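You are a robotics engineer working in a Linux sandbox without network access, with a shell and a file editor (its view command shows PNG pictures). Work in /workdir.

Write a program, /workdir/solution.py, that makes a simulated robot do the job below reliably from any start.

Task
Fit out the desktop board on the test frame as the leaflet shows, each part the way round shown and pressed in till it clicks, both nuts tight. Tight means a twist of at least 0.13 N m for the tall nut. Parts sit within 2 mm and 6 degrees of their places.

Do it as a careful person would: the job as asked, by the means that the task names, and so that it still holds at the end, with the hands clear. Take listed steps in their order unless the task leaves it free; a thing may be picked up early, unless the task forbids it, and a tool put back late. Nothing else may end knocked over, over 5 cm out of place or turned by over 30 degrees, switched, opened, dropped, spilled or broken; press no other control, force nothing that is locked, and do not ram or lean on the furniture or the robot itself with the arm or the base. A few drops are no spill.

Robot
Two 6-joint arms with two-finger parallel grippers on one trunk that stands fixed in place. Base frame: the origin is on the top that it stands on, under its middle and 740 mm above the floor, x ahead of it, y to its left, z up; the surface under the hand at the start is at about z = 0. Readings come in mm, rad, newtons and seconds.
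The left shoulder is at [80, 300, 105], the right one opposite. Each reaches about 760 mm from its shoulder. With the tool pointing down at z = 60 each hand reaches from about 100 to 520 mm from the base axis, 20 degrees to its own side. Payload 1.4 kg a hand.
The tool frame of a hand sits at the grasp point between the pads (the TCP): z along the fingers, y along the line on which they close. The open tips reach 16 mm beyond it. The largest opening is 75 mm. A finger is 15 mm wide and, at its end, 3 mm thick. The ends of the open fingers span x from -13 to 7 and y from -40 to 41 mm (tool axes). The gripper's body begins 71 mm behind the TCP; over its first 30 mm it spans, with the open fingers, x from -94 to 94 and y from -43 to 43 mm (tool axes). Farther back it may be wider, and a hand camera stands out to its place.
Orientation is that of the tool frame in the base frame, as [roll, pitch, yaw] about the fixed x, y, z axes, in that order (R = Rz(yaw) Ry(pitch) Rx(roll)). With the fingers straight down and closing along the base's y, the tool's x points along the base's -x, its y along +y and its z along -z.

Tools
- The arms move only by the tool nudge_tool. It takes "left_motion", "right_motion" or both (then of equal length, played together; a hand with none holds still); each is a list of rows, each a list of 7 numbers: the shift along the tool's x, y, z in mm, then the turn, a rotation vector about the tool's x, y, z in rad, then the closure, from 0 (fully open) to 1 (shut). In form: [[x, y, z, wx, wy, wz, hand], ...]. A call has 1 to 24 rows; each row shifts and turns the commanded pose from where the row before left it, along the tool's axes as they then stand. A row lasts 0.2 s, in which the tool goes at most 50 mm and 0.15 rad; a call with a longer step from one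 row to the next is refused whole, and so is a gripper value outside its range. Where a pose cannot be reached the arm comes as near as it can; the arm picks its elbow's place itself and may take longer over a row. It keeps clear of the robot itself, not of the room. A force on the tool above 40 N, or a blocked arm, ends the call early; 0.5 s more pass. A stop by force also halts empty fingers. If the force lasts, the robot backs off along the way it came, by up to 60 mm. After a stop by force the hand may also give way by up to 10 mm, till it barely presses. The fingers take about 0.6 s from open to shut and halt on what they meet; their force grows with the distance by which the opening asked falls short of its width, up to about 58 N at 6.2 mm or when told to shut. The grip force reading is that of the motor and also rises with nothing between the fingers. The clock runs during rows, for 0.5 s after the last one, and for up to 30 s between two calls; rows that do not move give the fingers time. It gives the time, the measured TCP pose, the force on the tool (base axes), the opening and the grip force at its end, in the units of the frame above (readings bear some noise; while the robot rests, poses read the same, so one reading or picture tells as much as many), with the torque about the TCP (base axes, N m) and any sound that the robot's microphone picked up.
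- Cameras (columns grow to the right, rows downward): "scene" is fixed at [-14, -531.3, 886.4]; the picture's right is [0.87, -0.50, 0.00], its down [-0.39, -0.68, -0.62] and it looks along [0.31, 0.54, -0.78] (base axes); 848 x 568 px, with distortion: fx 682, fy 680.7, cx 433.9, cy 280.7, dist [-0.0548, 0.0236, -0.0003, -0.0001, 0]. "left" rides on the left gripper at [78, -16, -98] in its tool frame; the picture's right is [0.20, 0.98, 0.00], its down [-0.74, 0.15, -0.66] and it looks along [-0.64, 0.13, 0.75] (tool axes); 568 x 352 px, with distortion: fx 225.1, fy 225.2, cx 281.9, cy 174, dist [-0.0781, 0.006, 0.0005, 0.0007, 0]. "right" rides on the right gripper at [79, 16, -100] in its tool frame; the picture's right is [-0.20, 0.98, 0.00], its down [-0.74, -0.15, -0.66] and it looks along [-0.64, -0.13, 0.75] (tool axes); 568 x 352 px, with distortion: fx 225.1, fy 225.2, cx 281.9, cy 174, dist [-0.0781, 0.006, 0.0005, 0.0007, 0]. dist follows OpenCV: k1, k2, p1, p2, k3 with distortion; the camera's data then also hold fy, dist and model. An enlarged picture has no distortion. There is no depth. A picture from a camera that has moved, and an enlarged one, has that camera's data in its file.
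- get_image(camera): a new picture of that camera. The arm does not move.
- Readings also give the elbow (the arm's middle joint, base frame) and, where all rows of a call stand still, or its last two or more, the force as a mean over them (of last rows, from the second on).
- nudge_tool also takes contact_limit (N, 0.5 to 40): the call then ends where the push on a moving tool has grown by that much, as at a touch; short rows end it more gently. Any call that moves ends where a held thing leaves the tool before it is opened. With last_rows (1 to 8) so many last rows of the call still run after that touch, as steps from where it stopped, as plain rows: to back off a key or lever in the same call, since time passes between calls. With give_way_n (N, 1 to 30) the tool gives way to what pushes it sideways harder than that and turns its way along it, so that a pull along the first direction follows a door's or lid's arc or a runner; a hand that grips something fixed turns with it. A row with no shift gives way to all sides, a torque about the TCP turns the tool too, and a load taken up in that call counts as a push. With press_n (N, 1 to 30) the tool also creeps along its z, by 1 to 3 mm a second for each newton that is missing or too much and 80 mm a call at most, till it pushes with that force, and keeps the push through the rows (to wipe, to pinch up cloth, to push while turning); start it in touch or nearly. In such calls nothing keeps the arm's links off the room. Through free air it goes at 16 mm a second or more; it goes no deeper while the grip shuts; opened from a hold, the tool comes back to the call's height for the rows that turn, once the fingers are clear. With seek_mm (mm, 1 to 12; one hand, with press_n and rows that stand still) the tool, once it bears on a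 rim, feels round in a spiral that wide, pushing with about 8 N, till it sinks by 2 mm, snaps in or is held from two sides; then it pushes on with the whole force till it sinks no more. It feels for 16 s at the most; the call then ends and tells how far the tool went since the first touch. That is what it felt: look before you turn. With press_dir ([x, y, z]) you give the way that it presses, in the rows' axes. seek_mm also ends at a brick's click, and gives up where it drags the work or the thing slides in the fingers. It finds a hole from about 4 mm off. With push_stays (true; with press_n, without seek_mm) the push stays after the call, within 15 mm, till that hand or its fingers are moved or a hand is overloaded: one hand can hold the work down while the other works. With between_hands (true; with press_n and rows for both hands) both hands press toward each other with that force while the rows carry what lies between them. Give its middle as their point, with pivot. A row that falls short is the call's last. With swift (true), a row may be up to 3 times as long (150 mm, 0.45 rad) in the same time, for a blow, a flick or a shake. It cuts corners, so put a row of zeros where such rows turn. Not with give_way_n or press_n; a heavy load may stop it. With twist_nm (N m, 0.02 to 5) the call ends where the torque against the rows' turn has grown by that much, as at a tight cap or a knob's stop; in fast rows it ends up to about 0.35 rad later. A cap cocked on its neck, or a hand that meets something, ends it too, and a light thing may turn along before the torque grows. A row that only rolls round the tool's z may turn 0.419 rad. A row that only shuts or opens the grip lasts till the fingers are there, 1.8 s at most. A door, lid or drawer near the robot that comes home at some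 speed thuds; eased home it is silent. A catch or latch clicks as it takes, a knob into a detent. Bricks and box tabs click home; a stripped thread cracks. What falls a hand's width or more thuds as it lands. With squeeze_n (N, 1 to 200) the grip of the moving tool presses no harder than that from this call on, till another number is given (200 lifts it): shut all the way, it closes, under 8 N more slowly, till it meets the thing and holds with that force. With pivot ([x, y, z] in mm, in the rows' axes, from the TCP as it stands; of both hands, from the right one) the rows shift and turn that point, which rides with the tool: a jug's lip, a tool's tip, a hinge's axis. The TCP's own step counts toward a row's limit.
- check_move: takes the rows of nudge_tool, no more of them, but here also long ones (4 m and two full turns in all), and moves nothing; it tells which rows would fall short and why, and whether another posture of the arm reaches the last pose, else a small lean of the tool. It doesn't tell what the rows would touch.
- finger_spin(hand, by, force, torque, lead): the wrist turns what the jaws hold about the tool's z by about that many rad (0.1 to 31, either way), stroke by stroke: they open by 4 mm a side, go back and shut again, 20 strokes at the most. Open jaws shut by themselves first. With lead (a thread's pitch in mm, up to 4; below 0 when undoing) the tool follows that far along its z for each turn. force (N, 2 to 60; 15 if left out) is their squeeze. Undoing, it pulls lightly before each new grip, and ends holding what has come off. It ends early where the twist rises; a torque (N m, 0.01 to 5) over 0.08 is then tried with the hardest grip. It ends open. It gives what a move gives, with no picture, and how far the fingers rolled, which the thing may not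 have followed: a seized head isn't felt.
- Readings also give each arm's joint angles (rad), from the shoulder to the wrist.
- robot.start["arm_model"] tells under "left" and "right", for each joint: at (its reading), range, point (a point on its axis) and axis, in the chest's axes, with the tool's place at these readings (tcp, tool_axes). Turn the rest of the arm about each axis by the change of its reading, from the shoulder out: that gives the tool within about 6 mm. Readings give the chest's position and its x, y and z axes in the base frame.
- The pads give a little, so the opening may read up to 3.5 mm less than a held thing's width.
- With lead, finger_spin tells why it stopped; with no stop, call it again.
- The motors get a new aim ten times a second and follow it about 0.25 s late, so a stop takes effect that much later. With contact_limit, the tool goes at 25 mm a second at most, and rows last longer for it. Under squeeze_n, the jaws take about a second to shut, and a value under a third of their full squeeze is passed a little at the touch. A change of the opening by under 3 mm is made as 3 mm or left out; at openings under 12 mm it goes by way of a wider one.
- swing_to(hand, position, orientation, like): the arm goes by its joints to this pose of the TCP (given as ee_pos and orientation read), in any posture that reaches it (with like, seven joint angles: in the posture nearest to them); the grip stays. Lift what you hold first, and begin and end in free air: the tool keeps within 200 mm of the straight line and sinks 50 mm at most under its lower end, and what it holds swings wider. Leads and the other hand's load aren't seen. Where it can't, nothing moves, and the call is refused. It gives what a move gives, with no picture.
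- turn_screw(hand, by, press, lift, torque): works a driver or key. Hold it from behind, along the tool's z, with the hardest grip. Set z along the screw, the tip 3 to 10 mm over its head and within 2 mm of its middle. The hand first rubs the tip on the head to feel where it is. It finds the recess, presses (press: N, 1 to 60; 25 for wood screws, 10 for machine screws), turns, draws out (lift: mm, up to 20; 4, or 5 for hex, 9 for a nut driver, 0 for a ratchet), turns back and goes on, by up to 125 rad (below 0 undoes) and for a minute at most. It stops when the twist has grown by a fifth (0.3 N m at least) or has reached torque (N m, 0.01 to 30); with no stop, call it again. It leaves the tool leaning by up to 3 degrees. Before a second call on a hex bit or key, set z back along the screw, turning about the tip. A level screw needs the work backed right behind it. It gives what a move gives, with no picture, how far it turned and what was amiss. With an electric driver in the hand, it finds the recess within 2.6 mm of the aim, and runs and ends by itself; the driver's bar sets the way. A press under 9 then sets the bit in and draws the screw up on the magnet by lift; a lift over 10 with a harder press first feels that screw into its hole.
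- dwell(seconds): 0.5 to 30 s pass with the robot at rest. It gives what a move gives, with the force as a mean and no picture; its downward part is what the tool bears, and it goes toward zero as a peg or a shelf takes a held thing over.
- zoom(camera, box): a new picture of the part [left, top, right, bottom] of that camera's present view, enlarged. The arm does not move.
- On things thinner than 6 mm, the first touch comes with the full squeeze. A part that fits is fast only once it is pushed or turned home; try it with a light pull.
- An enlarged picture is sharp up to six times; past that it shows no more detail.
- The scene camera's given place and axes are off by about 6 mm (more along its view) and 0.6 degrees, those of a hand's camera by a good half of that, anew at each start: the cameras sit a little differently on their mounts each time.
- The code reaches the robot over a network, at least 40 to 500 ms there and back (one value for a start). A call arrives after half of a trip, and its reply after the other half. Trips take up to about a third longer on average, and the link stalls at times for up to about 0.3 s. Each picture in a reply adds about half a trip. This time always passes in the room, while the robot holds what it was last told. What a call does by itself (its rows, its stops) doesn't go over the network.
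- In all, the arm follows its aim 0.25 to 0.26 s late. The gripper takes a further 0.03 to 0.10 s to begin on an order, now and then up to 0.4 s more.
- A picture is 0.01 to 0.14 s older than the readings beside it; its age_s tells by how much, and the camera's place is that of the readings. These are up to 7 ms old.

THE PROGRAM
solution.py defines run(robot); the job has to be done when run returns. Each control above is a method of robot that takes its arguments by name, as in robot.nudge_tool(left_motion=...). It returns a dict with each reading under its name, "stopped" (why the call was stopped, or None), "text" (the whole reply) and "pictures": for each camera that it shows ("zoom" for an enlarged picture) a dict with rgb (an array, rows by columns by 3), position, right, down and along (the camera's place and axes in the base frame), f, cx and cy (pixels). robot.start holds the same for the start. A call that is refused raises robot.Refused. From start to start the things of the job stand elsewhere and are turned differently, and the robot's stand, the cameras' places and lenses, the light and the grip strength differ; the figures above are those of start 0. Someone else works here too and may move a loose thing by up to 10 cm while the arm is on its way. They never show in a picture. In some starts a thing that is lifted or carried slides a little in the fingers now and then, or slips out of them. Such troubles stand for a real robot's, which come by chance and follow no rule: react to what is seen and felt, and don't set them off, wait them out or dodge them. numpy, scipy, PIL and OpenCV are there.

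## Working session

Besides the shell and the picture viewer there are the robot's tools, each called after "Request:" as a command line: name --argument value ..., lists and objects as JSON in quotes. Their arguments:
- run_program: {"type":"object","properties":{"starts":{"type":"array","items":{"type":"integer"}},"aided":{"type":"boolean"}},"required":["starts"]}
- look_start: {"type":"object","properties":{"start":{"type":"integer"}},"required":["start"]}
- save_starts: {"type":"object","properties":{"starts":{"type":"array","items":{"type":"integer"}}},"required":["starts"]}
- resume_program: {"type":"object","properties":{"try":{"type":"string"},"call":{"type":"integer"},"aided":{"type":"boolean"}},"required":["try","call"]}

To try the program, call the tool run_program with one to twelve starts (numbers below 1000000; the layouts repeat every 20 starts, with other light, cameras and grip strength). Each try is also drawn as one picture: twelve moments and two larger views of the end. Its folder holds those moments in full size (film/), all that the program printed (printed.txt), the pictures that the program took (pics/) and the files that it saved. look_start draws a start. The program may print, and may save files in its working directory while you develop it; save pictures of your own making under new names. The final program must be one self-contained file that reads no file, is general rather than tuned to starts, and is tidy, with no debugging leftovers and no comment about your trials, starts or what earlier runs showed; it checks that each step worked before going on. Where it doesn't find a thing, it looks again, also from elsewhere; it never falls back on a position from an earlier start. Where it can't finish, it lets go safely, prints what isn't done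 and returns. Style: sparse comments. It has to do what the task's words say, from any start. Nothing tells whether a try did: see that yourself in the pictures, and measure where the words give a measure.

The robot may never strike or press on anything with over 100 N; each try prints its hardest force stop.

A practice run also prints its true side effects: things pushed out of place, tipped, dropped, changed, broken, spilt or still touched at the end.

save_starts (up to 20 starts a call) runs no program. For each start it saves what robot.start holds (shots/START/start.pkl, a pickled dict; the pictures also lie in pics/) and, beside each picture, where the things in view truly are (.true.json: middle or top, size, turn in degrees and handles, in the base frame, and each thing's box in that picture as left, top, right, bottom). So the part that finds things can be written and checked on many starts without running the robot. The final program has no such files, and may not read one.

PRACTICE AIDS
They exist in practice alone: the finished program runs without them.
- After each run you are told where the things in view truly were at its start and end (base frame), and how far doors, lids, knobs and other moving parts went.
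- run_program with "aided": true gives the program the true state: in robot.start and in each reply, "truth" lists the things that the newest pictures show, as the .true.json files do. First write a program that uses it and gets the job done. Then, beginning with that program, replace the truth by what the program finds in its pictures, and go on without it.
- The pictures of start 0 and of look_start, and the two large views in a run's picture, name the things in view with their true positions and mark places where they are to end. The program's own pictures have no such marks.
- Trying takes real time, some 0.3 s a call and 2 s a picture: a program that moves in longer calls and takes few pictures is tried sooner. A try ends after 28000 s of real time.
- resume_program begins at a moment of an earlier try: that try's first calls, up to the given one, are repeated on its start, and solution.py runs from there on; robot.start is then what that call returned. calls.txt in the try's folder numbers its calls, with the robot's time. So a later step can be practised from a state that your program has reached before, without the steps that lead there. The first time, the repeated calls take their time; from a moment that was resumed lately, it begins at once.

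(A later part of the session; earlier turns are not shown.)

```bash
cd /workdir && wc -l src/*.py dev/*.py && ls runs
```

```text
   237 src/a_geom.py
   127 src/b_models.py
   143 src/c_parts.py
   240 src/d_vision.py
   225 src/e_find.py
   174 src/f_arm.py
   190 src/g_rig.py
    94 src/h_survey.py
   130 src/i_plan.py
   145 src/j_handle.py
   128 dev/base.py
     6 dev/build.py
    18 dev/c1.py
    92 dev/cad.py
    67 dev/cad2.py
    25 dev/cal0.py
    19 dev/dbg.py
    32 dev/det.py
    17 dev/det2.py
    40 dev/exp1.py
    22 dev/fake.py
    24 dev/fit8.py
    14 dev/fit_board.py
    38 dev/fit_board2.py
    16 dev/fit_finger.py
    32 dev/fit_parts.py
    11 dev/fv.py
    19 dev/gk.py
    22 dev/grip0.py
    38 dev/hooks.py
    23 dev/k0.py
    34 dev/k1.py
    10 dev/mk_survey.py
    15 dev/mont.py
    18 dev/o1.py
    13 dev/ortho.py
    19 dev/pl.py
    39 dev/proxy.py
     9 dev/r1.py
     6 dev/r2.py
    18 dev/rect.py
     8 dev/rp1.py
     2 dev/rp2.py
    41 dev/sfm.py
    43 dev/sfm2.py
     6 dev/show.py
  1705 dev/sol.py
  1304 dev/sol_old.py
  5698 total
002_start0
003_start0
004_start0
005_start0
006_start0
007_start0
007_start1
007_start2
008_start11
008_start12
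008_start16
008_start17
008_start19
008_start3
008_start5
008_start7
008_start8
008_start9
009_start10
009_start13
009_start14
009_start15
009_start18
009_start4
009_start6
009_start7
009_start9
010_start0
```

```bash
cd /workdir && cat src/a_geom.py src/b_models.py
```

```text
"""Fits out the desktop board: model-based vision, self-calibration, planned grips and felt presses."""
import itertools
from functools import lru_cache

import cv2
import numpy as np
from scipy.optimize import least_squares
from scipy.spatial import cKDTree
from scipy.spatial.transform import Rotation

PI = np.pi
EX, EY, EZ = np.eye(3)


# ---------------------------------------------------------------- geometry

def spin(axis, a):
    """The turns by angles a about a main axis."""
    a, (i, j) = np.asarray(a, float), ((1, 2), (2, 0), (0, 1))[axis]
    R = np.zeros(a.shape + (3, 3))
    R[..., axis, axis] = 1
    R[..., i, i] = R[..., j, j] = np.cos(a)
    R[..., j, i] = np.sin(a)
    R[..., i, j] = -R[..., j, i]
    return R


def rx(a):
    return spin(0, a)


def ry(a):
    return spin(1, a)


def rz(a):
    return spin(2, a)


def pose(R, p=(0, 0, 0)):
    T = np.zeros(np.broadcast_shapes(np.shape(R)[:-2], np.shape(p)[:-1]) + (4, 4))
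    T[..., :3, :3], T[..., :3, 3], T[..., 3, 3] = R, p, 1
    return T


def shift(*p):
    return pose(np.eye(3), p[0] if len(p) == 1 else p)


def inv(T):
    R = np.swapaxes(T[..., :3, :3], -1, -2)
    return pose(R, -(R @ T[..., :3, 3:])[..., 0])


def app(T, P):
    return np.asarray(P, float) @ T[:3, :3].T + T[:3, 3]


def rmat(v):
    return cv2.Rodrigues(np.array(v, float))[0]


def rvec(R):
    s = np.array([R[2, 1] - R[1, 2], R[0, 2] - R[2, 0], R[1, 0] - R[0, 1]]) / 2
    c, n = (R[0, 0] + R[1, 1] + R[2, 2] - 1) / 2, np.linalg.norm(s)
    if c < -0.9:
        return Rotation.from_matrix(R[:3, :3]).as_rotvec()
    return s * np.arctan2(n, c) / n if n > 1e-12 else s


def step(x):
    return pose(rmat(x[3:6]), x[:3])


def twist(T):
    return np.r_[T[:3, 3], rvec(T)]


def norm(v):
    return float(np.linalg.norm(v))


def unit(v):
    return np.asarray(v, float) / max(norm(v), 1e-12)


def angle(a, b):
    return float(np.arccos(np.clip(unit(a) @ unit(b), -1, 1)))


def swing(a, b):
    """The shortest turn that takes direction a to b."""
    axis = np.cross(a, b)
    if norm(axis) < 1e-9:
        axis = np.cross(a, EX if abs(unit(a)[0]) < 0.9 else EY)
    return rmat(unit(axis) * angle(a, b))


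def turned(T, R, about):
    """Pose T turned by R (outer axes) about an outer point."""
    return pose(R, about - R @ about) @ T


def gap(A, B):
    return norm(A[:3, 3] - B[:3, 3]), norm(rvec(inv(A) @ B))


def blend(A, B, t):
    return pose(A[:3, :3] @ rmat(t * rvec(inv(A) @ B)), A[:3, 3] + t * (B[:3, 3] - A[:3, 3]))


# ---------------------------------------------------------------- solids

def loft(low, high, colour, top=None, round_=False, faint=False):
    """A convex solid between two polygons. Faint solids hide things but give no edges."""
    return [(np.array(low, float), np.array(high, float), colour, top or colour, round_, faint)]


def prism(outline, a0, a1, colour, axis=2, **style):
    return loft(np.insert(np.array(outline, float), axis, a0, 1), np.insert(np.array(outline, float), axis, a1, 1),
                colour, **style)


def block(x0, x1, y0, y1, z0, z1, colour, **style):
    return prism([(x0, y0), (x1, y0), (x1, y1), (x0, y1)], z0, z1, colour, **style)


def box(x, y, sx, sy, z0, z1, colour, **style):
    return block(x - sx / 2, x + sx / 2, y - sy / 2, y + sy / 2, z0, z1, colour, **style)


def ring(x, y, d, n=20):
    a = np.arange(n) * 2 * PI / n
    return np.c_[x + d / 2 * np.cos(a), y + d / 2 * np.sin(a)]


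def rod(x, y, d, z0, z1, colour, n=20, **style):
    return prism(ring(x, y, d, n), z0, z1, colour, round_=n > 8, **style)


def rounded(x, y, sx, sy, r):
    return [(x + np.sign(np.cos(a)) * (sx / 2 - r) + r * np.cos(a + d),
             y + np.sign(np.sin(a)) * (sy / 2 - r) + r * np.sin(a + d))
            for a in PI / 4 + np.arange(4) * PI / 2 for d in np.linspace(-PI / 4, PI / 4, 4)]


def wall(axis, a0, a1, inner, outer, z0, z1, bevel, colour, **style):
    """A wall along x (axis 0) or y, bevelled at the top of its inner side."""
    s = np.sign(outer - inner)
    return prism([(inner, z0), (outer, z0), (outer, z1), (inner + s * bevel, z1), (inner, z1 - bevel)],
                 a0, a1, colour, axis, **style)


def slab(outline, y0, y1, colour, **style):
    return prism(outline, y0, y1, colour, 1, **style)


def pocket(x, y, sx, sy, ix, iy, z0, z1, bevel, colour, **style):
    return sum((wall(0, x - sx / 2, x + sx / 2, y + s * iy / 2, y + s * sy / 2, z0, z1, bevel, colour, **style)
                + wall(1, y - sy / 2, y + sy / 2, x + s * ix / 2, x + s * sx / 2, z0, z1, bevel, colour, **style)
                for s in (-1, 1)), [])


class Shape:
    """A union of convex solids, with its faces and edges."""

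    def __init__(self, solids):
        self.solids = solids
        V, N, D, colours, E, faces, smooth, spans = [], [], [], [], [], [], [], []
        v0 = f0 = 0
        for low, high, colour, top, round_, faint in solids:
            n, P = len(low), np.vstack([low, high])
            i, j = np.arange(n), (np.arange(n) + 1) % n
            normals = np.vstack([np.cross(high[j] - low[i], high[i] - low[j]),
                                 np.cross(low[n // 3] - low[0], low[2 * n // 3] - low[0]),
                                 np.cross(high[n // 3] - high[0], high[2 * n // 3] - high[0])])
            points = np.vstack([(low[i] + low[j] + high[i] + high[j]) / 4, low.mean(0), high.mean(0)])
            normals *= np.sign(np.sum(normals * (points - P.mean(0)), 1))[:, None]
            normals /= np.maximum(np.linalg.norm(normals, axis=1), 1e-12)[:, None]
            V.append(P)
            N.append(normals)
            D.append(np.sum(normals * points, 1))
            colours += [colour] * (n + 1) + [top]
            if not faint:
                E.append(v0 + np.vstack([np.c_[i, j], np.c_[i, j] + n, np.c_[j, j + n]]))
                faces.append(f0 + np.vstack([np.c_[i, 0 * i + n], np.c_[i, 0 * i + n + 1], np.c_[i, j]]))
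                smooth += [False] * (2 * n) + [round_] * n
            spans.append((v0, v0 + 2 * n, f0, f0 + n + 2))
            v0, f0 = v0 + 2 * n, f0 + n + 2
        self.V, self.N, self.D = np.vstack(V), np.vstack(N), np.concatenate(D)
        self.colours = np.array(colours, float)
        self.E = np.vstack(E) if E else np.zeros((0, 2), int)
        self.faces = np.vstack(faces) if E else np.zeros((0, 2), int)
        self.smooth = np.array(smooth, bool)
        self.spans = np.array(spans)
        self.starts = self.spans[:, 0]
        self.lows, self.highs = np.minimum.reduceat(self.V, self.starts), np.maximum.reduceat(self.V, self.starts)
        self.low, self.high = self.V.min(0), self.V.max(0)
        self.centre, self.radius = (self.low + self.high) / 2, norm(self.high - self.low) / 2

    @lru_cache(maxsize=64)
    def cloud(self, spacing):
        """Points all over the surface."""
        points = []
        for low, high, *_ in self.solids:
            for i in range(len(low)):
                a, b, c, d = low[i], low[i - 1], high[i], high[i - 1]
                for p, q, r, s in (a, b, c, d), (a, b, *[low.mean(0)] * 2), (c, d, *[high.mean(0)] * 2):
                    u = np.linspace(0, 1, int(max(norm(q - p), norm(s - r)) / spacing) + 2)[:, None, None]
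                    v = np.linspace(0, 1, int(max(norm(r - p), norm(s - q)) / spacing) + 2)[:, None]
                    points.append(((p + u * (q - p)) * (1 - v) + (r + u * (s - r)) * v).reshape(-1, 3))
        points = np.vstack(points)
        points = points[np.argsort(-np.linalg.norm(points - self.centre, axis=1))]
        return points[np.unique(np.round(points / spacing), axis=0, return_index=True)[1]]

    def distance(self, P, reach):
        """How near points P come, up to reach; below zero if one lies inside."""
        P = P[np.all((P > self.low - reach) & (P < self.high + reach), 1)]
        if not len(P):
            return reach
        spans = self.spans[np.all((self.lows < P.max(0) + reach) & (self.highs > P.min(0) - reach), 1), 2:]
        if not len(spans):
            return reach
        counts = spans[:, 1] - spans[:, 0]
        firsts = np.cumsum(counts) - counts
        faces = np.arange(counts.sum()) + np.repeat(spans[:, 0] - firsts, counts)
        return min(reach, float(np.maximum.reduceat(P @ self.N[faces].T - self.D[faces], firsts, 1).min()))


def clearance(P, scene, reach):
    """How near points P come to a scene, a list of shapes with their poses."""
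    low, high = P.min(0), P.max(0)
    for shape, T in scene:
        centre = app(T, shape.centre)
        if norm(centre - np.clip(centre, low, high)) < shape.radius + reach:
            reach = min(reach, shape.distance((P - T[:3, 3]) @ T[:3, :3], max(reach, 0.0)))
    return reach


# ---------------------------------------------------------------- models
# The world frame sits on the middle of the board's top, with the robot's axes. Millimetres throughout.

TABLE_Z, MAT_Z = -29.5, -21.5
BLUE, GREEN, MAT, PINK = (.27, .43, .66), (.33, .58, .36), (.45, .64, .51), (.9, .68, .72)
RED, ORANGE, YELLOW, GOLD = (.85, .28, .24), (.9, .6, .2), (.95, .75, .2), (.85, .75, .42)
WHITE, CREAM, STEEL, GREY = (.9, .88, .85), (.88, .85, .72), (.75, .73, .7), (.62, .62, .63)
SLATE, BROWN, DARK, BLACK = (.47, .46, .45), (.4, .3, .22), (.27, .27, .28), (.14, .14, .14)
CORNERS = list(itertools.product((-1, 1), repeat=2))
CPU_X, CPU_Y, STUD_Y = 8, -18, (-58, 22)
MAT_X, MAT_SIZE = -10, (280, 760)


def board_model():
    solids = prism(rounded(0, 0, 170, 202, 3), -1.6, 0, BLUE, round_=True)
    solids += prism(rounded(0, 0, 200, 236, 7.5), -18.2, -10.7, GREY, round_=True)
    solids += box(CPU_X, CPU_Y, 43.8, 43.8, 0, 4, DARK) + box(CPU_X, CPU_Y, 31, 31, 4, 4.05, GOLD)
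    for u, v in CORNERS:
        solids += wall(0, CPU_X + u * 10.1, CPU_X + u * 21.9, CPU_Y + v * 19, CPU_Y + v * 21.9, 4, 6.6, 1.2, DARK)
        solids += wall(1, CPU_Y + v * 10.1, CPU_Y + v * 21.9, CPU_X + u * 19, CPU_X + u * 21.9, 4, 6.6, 1.2, DARK)
        solids += rod(80 * u, 96 * v, 5.3, 0, 0.6, STEEL, 12)
    solids += prism([(-22, 12), (-12.8, 12), (-22, 2.8)], 0, 0.05, ORANGE) + box(30, -80.5, 10, 3, 0, 0.05, ORANGE)
    for y in STUD_Y:
        solids += rod(CPU_X, y, 7, 0, 9, STEEL, 12, faint=True) + rod(CPU_X, y, 4, 9, 18.7, STEEL, 12)
        solids += loft(np.insert(ring(CPU_X, y, 4, 12), 2, 18.7, 1), np.insert(ring(CPU_X, y, 2.2, 12), 2, 19.9, 1),
                       STEEL, round_=True)
    for x in -46, -71:
        solids += box(x, -24, 1.8, 133.4, 0, 1, DARK, faint=True)
        for s in -1, 1:
            solids += wall(1, -90.7, 42.7, x + s * 0.9, x + s * 3.5, 0, 7.45, 1.2, WHITE)
            solids += wall(0, x - 3.45, x + 3.45, s * 66.7 - 24, s * 72.85 - 24, 0, 17.1, 2.7, CREAM)
    for *size, height, colour in ((8, 66, 89.4, 7.2, 85, 1.95, 9.6, ORANGE), (38, 92, 29.5, 7.2, 24.5, 1.95, 9.6, WHITE),
                                  (68, 25, 8.55, 14.5, 4.6, 10.5, 9.1, CREAM), (30, -90, 56, 14, 51.3, 9.4, 11.05, WHITE),
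                                  (68, -38, 8.6, 16, 5.3, 12.7, 12.5, (.5, .55, .6))):
        solids += pocket(*size, 0, height, 1.2, colour) + box(*size[:2], *size[4:], 0, 2, DARK, faint=True)
    solids += box(-52, 84, 22, 22, 0, 4.45, WHITE)
    for y in range(-44, 7, 10):
        solids += box(44, y, 7.6, 7.6, 0, 5.5, SLATE)
    for x, y in (52, 44), (42, 44), (72, -6), (56, -68), (46, -68):
        solids += rod(x, y, 6.5, 0, 7.55, (.5, .58, .7), 12, top=WHITE)
    for x, y in (53.2, 16.9), (28.6, 41.6), (-69.8, 86.3), (70.7, 79.1):
        solids += box(x, y, 7.1, 7.1, 0, 0.8, DARK)
    return solids


def bench_model():
    """The mat with the test frame's foot and the holders."""
    solids = prism(rounded(MAT_X, 0, *MAT_SIZE, 8), TABLE_Z, MAT_Z, BROWN, top=MAT, round_=True)
    solids += box(0, 0, 208, 246, MAT_Z, -17.5, DARK, faint=True)
    for u, v in CORNERS:
        solids += box(91 * u, 123 * v, 33, 8, MAT_Z, -12, DARK, faint=True)
    for *size, top in ((15, 250, 19.4, 145.6, 8.2, 133.9, -8.4), (-35, 250, 19.4, 145.6, 8.2, 133.9, -8.4),
                       (60, -315, 63.5, 21.5, 51.4, 9.3, -13), (-70, -315, 17.3, 24.7, 5.3, 12.5, -12.5),
                       (-70, -245, 16.6, 22.5, 4.6, 10.6, -14.5)):
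        solids += pocket(*size, MAT_Z, top, 0.5, PINK)
    for *size, top in ((20, -180, 96, 14, -14.5), (10, -187, 50, 7.5, -8.3), (60, -250, 37, 14, -14.5),
                       (-95, 175, 24, 24, -13.5)):
        solids += box(*size, MAT_Z, top, PINK, faint=True)
    for y in 250, 305:
        solids += rod(-95, y, 3.3, MAT_Z, -9.5, STEEL, 12)
    return solids + box(-137.2, 317, 14.1, 82, MAT_Z, MAT_Z + 0.05, CREAM, faint=True)


def room_model():
    """The table, and the space behind the mat where the leaflet stands."""
    return (block(-600, 600, -900, 900, TABLE_Z - 200, TABLE_Z, SLATE, faint=True),
            slab([(150, TABLE_Z), (600, TABLE_Z), (600, 250), (240, 250)], -900, 900, WHITE, faint=True))


def stand_model():
    """The robot's own fixed parts, in its base frame."""
    solids = rod(15, 0, 150, 0, 90, GREY, 8, faint=True) + rod(15, 0, 80, 90, 900, GREY, 8, faint=True)
    for y in -300, 300:
        solids += box(60, y, 76, 205, 0, 22, DARK, faint=True) + rod(60, y, 100, 22, 135, DARK, 8, faint=True)
    return solids


FINGER = ((16, 6, -4.6, 0, 2.6), (8, 6.5, -12.2, 0, 3.9), (-2, 6.5, -20.8, 0.1, 5.55), (-14, 6.5, -31.9, 0.95, 8.15),
          (-28, 6.5, -44.1, 1.7, 14.15), (-42, 6.5, -62.7, 2.85, 19.9), (-52, 6.5, -95, 3, 25), (-67, 6.5, -95, 3, 25))
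TIP = FINGER[0][0]


def finger_model(side, opening, sweep=0.0):
    cuts = [[(x, side * (opening / 2 + y), z)
             for x, y in ((front, inner), (back, inner), (back, outer + sweep), (front, outer + sweep))]
            for z, front, back, inner, outer in FINGER]
    return sum((loft(a, b, BLACK, faint=b[0][2] < -42) for a, b in zip(cuts, cuts[1:])), [])


def body_model(side):
    y = 16 * side
    return (block(-95, 14, -47, 47, -86, -59, BLACK, faint=True) + rod(-44, 0, 62, -145, -86, BLACK, 8, faint=True)
            + block(-97, -73, -22, 22, -112, -86, BLACK, faint=True)
            + block(-15, 75, min(y, 0) - 6, max(y, 0) + 6, -122, -108, BLACK, faint=True)
            + block(73, 105, y - 16, y + 16, -127, -91, BLACK, faint=True))


@lru_cache(maxsize=256)
def hand_model(side, opening, own=False, slack=0.0):
    """A gripper in its tool frame, with the room it takes to open by slack; for its own camera, without the camera."""
    return Shape(finger_model(-1, opening, slack / 2) + finger_model(1, opening, slack / 2)
                 + body_model(side)[:1 if own else None])


def finger_cloud():
    finger = Shape(finger_model(1, 0))
    return np.vstack([P[(P[:, 2] > z0) & (P[:, 2] <= z1)] for P, z0, z1 in (
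        (finger.cloud(2.5), 4, 99), (finger.cloud(5), -25, 4), (finger.cloud(11), -99, -25))])


BOARD, BENCH, STAND = Shape(board_model()), Shape(bench_model()), Shape(stand_model())
TABLE, BACKDROP = map(Shape, room_model())
FIXTURES, HOLDERS = Shape(BOARD.solids + BENCH.solids), Shape(BENCH.solids[1:])
FINGER_CLOUD, BODY_CLOUD = finger_cloud(), {side: Shape(body_model(side)).cloud(14) for side in (-1, 1)}
HERE = np.eye(4)


def hand_cloud(side, opening):
    finger = FINGER_CLOUD + opening / 2 * EY
    return np.vstack([finger, finger * [1, -1, 1], BODY_CLOUD[side]])


def ground(p):
    on_mat = (abs(p[0] - MAT_X) < MAT_SIZE[0] / 2) & (abs(p[1]) < MAT_SIZE[1] / 2)
    return np.where(on_mat, MAT_Z, TABLE_Z)
```

```bash
cd /workdir && cat src/c_parts.py
```

```text
# ---------------------------------------------------------------- parts
# A part's frame has the axes that it has when fitted, and sits at the middle of its foot.

UP, DOWN, FACES, ENDS = np.eye(3), rx(PI), [rx(PI / 2), rx(-PI / 2)], [ry(PI / 2), ry(-PI / 2)]
LEVEL = rz(np.arange(12) * PI / 12)[..., 0]


class Grip:
    """A way to hold a part: the tool's pose G in the part's frame, and the width between the pads."""

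    def __init__(self, G, width, cost, fits):
        self.G, self.width, self.cost, self.fits = G, width, cost, fits

    def moved(self, G):
        return Grip(G, self.width, self.cost, self.fits)


def pinches(point, axes, width, reaches=(8, 4.5), cost=0.0, fits=False):
    """Grips from all round a closing axis, whose fingertips reach so far beyond the point."""
    grips = []
    for y, k, reach, flip in itertools.product(np.reshape(axes, (-1, 3)), range(24), reaches, (1, -1)):
        z = rmat(y * k * PI / 12) @ (EY if y[2] else -EZ)
        G = pose(np.c_[np.cross(flip * y, z), flip * y, z], point) @ shift(1, 0, reach - TIP)
        grips.append(Grip(G, width, cost + 0.08 * (reaches[0] - reach), fits))
    return grips


class Part:
    """A thing to fit, at one of its seats; its foot meets the socket entry mm above the seat.

    It looks alike when turned about z by one of its turns. Rests are the ways it may lie, holders where it may stand.
    """
    name, solids, grips, seats, rests, holders = "", [], [], [], [UP], []
    turns, entry, lean, drop, rolls = 1, 0.0, 0.7, 0.0, [0]

    def __init__(self):
        self.shape, self.twins = Shape(self.solids), pose(rz(np.arange(self.turns) * 2 * PI / self.turns))
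        self.T = self.spread = self.seat = self.holder = self.in_hand = self.grip = None
        self.done = False

    def above(self, height):
        return self.seat @ shift(0, 0, height)

    def outline(self, T=None):
        return app(self.T if T is None else T, self.shape.cloud(self.shape.radius / 2))


class Processor(Part):
    name, seats, holders, entry = "processor", [(CPU_X, CPU_Y, 4)], [(-95, 175, -13.5)], 2.6
    solids = (prism([(-18.75, -18.75), (18.75, -18.75), (18.75, 18.75), (-12.75, 18.75), (-18.75, 12.75)], 0, 1.1, GREEN)
              + prism([(-12.75, 18.75), (-18.75, 12.75), (-18.75, 8.2), (-8.2, 18.75)], 1.1, 1.15, ORANGE)
              + prism(rounded(0, 0, 27.5, 27.5, 3.2), 1.1, 4, WHITE, round_=True))
    grips, drop = pinches((0, 0, 0.6), [EX, EY], 37.5, (1.6,), fits=True), 1.8


class Cooler(Part):
    name, seats, turns, entry = "cooler", [(CPU_X, CPU_Y, 8)], 2, 11
    solids = box(0, 0, 54, 54, 0, 30.2, STEEL, top=GREY) + box(0, 0, 16.2, 94, 1, 3.2, STEEL)
    for y in -40, 40:
        solids += rod(0, y, 4.9, 3.2, 3.25, DARK, 12)
    for u, v in CORNERS:
        solids += box(22.6 * u, 26.1 * v, 8.6, 1.6, 30.2, 34, DARK) + box(26.1 * u, 22.6 * v, 1.6, 8.6, 30.2, 34, DARK)
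    grips = pinches((0, 0, 23), EX, 54, (7,), fits=True) + pinches((0, 0, 23), EY, 54, (7,), 0.3, True)


class Nut(Part):
    name, seats, turns, entry, lean = "nut", [(CPU_X, y, 11.2) for y in STUD_Y], 24, 8.7, 0.2
    rests, holders = [ry(1.25), ry(1.5), ry(1.8), UP, DOWN], [(-95, y, MAT_Z) for y in (250, 305)]
    solids = rod(0, 0, 11, 0, 32, STEEL) + rod(0, 0, 17.5, 32, 44, STEEL) + rod(0, 0, 4.6, -0.05, 44.05, DARK, 12)
    grips = (pinches((0, 0, 38), LEVEL, 17.5, (7, 4.5), fits=True) + pinches((0, 0, 22), LEVEL, 11)
             + pinches((0, 0, 14), LEVEL, 11, cost=0.2))


class Fan(Part):
    name, seats, turns, entry = "fan", [(CPU_X, CPU_Y, 38.2)], 4, 3.8
    solids = (prism(rounded(0, 0, 50, 50, 3.2), 0, 15, BLACK, round_=True) + rod(0, 0, 46.8, 15, 15.03, BLACK, 28)
              + rod(0, 0, 18.7, 15, 15.06, RED))
    grips = pinches((0, 0, 9.5), [EX, EY], 50, (5.5,), fits=True)


class Memory(Part):
    name, seats, entry = "memory stick", [(-46, -24, 1), (-71, -24, 1)], 16
    rests, holders = ENDS, [(x, 250, MAT_Z) for x in (15, -35)]
    solids = (box(0, 0, 1.3, 133, 0, 31, GREEN) + box(0, 0, 6.6, 126, 7.3, 32, RED)
              + box(0, 37, 5.5, 38.2, 32, 32.05, WHITE) + box(0, 37, 6.7, 38.2, 13.2, 27.1, WHITE))
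    grips = pinches((0, 0, 24), EX, 6.6, (8,), fits=True) + pinches((0, 0, 16), EZ, 32, (4,), 1.0)
    for y in -35, 35:
        grips += pinches((0, y, 24), EX, 6.6, (8,), 0.4) + pinches((0, y, 16), EZ, 32, (4, 2.5), 1.2)


class Power(Part):
    name, seats, rests, holders, entry = "power module", [(30, -90, 2)], [UP] + FACES, [(60, -315, MAT_Z)], 9
    solids = (box(0, 0, 50.9, 8.6, 0, 9.2, WHITE) + box(0, 0, 52, 11, 9.2, 15, WHITE)
              + block(-23, 23, -5.1, -1.1, 15, 38, BLACK) + block(-19, 19, -1.1, 5.2, 16.5, 36, ORANGE))
    grips = (pinches((0, 0, 28), EY, 10.3, (8,), fits=True) + pinches((0, -3, 28), EX, 46, (6, 2.5), 0.5, True)
             + pinches((0, 0, 9), EX, 52, (7, 4, 2.5), 0.2))
    for x in -15, 15:
        grips += pinches((x, 0, 9), EY, 11, (6,), 0.4) + pinches((x, -2.5, 19), EZ, 38, (6, 2.5), 0.8)


class Boot(Part):
    name, seats, rests, holders, turns, entry = "boot stick", [(68, -38, 2)], ENDS[:1], [(-70, -315, MAT_Z)], 2, 10.5
    solids = box(0, 0, 4.5, 12, 0, 11.2, STEEL) + prism(rounded(0, 0, 9.1, 18.3, 3.5), 11.2, 48, YELLOW, round_=True)
    grips = (pinches((0, 0, 39), EX, 9.1, (8,), fits=True) + pinches((0, 0, 39), EY, 18.3, (8, 3.5), 0.3, True)
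             + pinches((0, 0, 18), EX, 9.1, cost=0.3) + pinches((0, 0, 18), EY, 18.3, (8, 3.5), 0.3))


class Beeper(Part):
    name, seats, holders, turns, entry = "beeper", [(68, 25, 1)], [(-70, -245, MAT_Z)], 2, 8
    rests = [ry(lean) @ rz(roll) for lean in (1.35, 1.57, 1.9) for roll in (0, 0.8, 1.6, 2.4)] + [UP, DOWN]
    rolls = np.arange(4) * PI / 4
    solids = box(0, 0, 4, 10, 0, 11.8, BLACK) + rod(0, 0, 12, 11.8, 22.5, BLACK)
    grips = (pinches((0, 0, 17.5), LEVEL, 12, (4.5,), fits=True) + pinches((0, 0, 4.8), EX, 4, (6, 4))
             + pinches((0, 0, 4.8), EY, 10, (4,), 0.3))


class Graphics(Part):
    name, seats, rests, holders, entry = "graphics card", [(8, 66, 2)], FACES, [(20, -180, MAT_Z)], 7.6
    solids = (block(-42, 28.6, -0.8, 0.8, 0, 5.4, GOLD) + block(31.4, 42, -0.8, 0.8, 0, 5.4, GOLD)
              + box(0, 0, 84, 1.6, 5.4, 7.8, GREEN) + block(-72.2, 68, -0.8, 0.8, 7.8, 60, GREEN)
              + block(-44.4, 27.7, -10.7, -0.8, 14, 56.7, BLACK) + block(56, 68, -9.2, -0.8, 19.7, 45.8, BLUE)
              + block(68, 69.3, -15.3, 1.2, 7.9, 67.7, STEEL))
    grips = pinches((0, -4.95, 49), EY, 11.5, (8,), fits=True) + pinches((-8, -4.95, 21), EY, 11.5, (8,), 0.3)
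    for x in -28, -8, 15:
        grips += pinches((x, 0, 30), EZ, 60, (6, 3), 0.6) + pinches((x, -7, 35.3), EZ, 42.7, (4.5,), 0.3)
    for x in -58, 42:
        grips += pinches((x, 0, 50), EY, 1.6, (8,), 1.0)
    grips += pinches((-57, 0, 33.9), EZ, 52.2, (6, 3), 1.8)


class Tester(Part):
    name, seats, rests, holders, entry = "test card", [(38, 92, 2)], FACES, [(60, -250, MAT_Z)], 7.6
    solids = (box(0, 0, 24, 1.6, 0, 7.4, GOLD) + slab(rounded(-2.7, 31.7, 55.8, 48.6, 2), -0.8, 0.8, RED, round_=True)
              + block(-16.7, 11.1, -7.2, -0.8, 34.3, 53.7, BLACK) + block(-12.7, 7.4, -2.3, -0.8, 8, 28.2, BLACK))
    grips = (pinches((0, -3.2, 46), EY, 8, (8,), fits=True) + pinches((-2.7, -0.75, 18), EY, 3.1, (8,), 0.4)
             + pinches((0, 0, 28), EZ, 56, (5, 2.5), 1.0))
    for z in 18, 32:
        grips += pinches((-2.7, 0, z), EX, 55.8, (5, 2.5), 0.6)


KINDS = Processor, Cooler, Nut, Nut, Fan, Memory, Memory, Power, Boot, Beeper, Graphics, Tester
```

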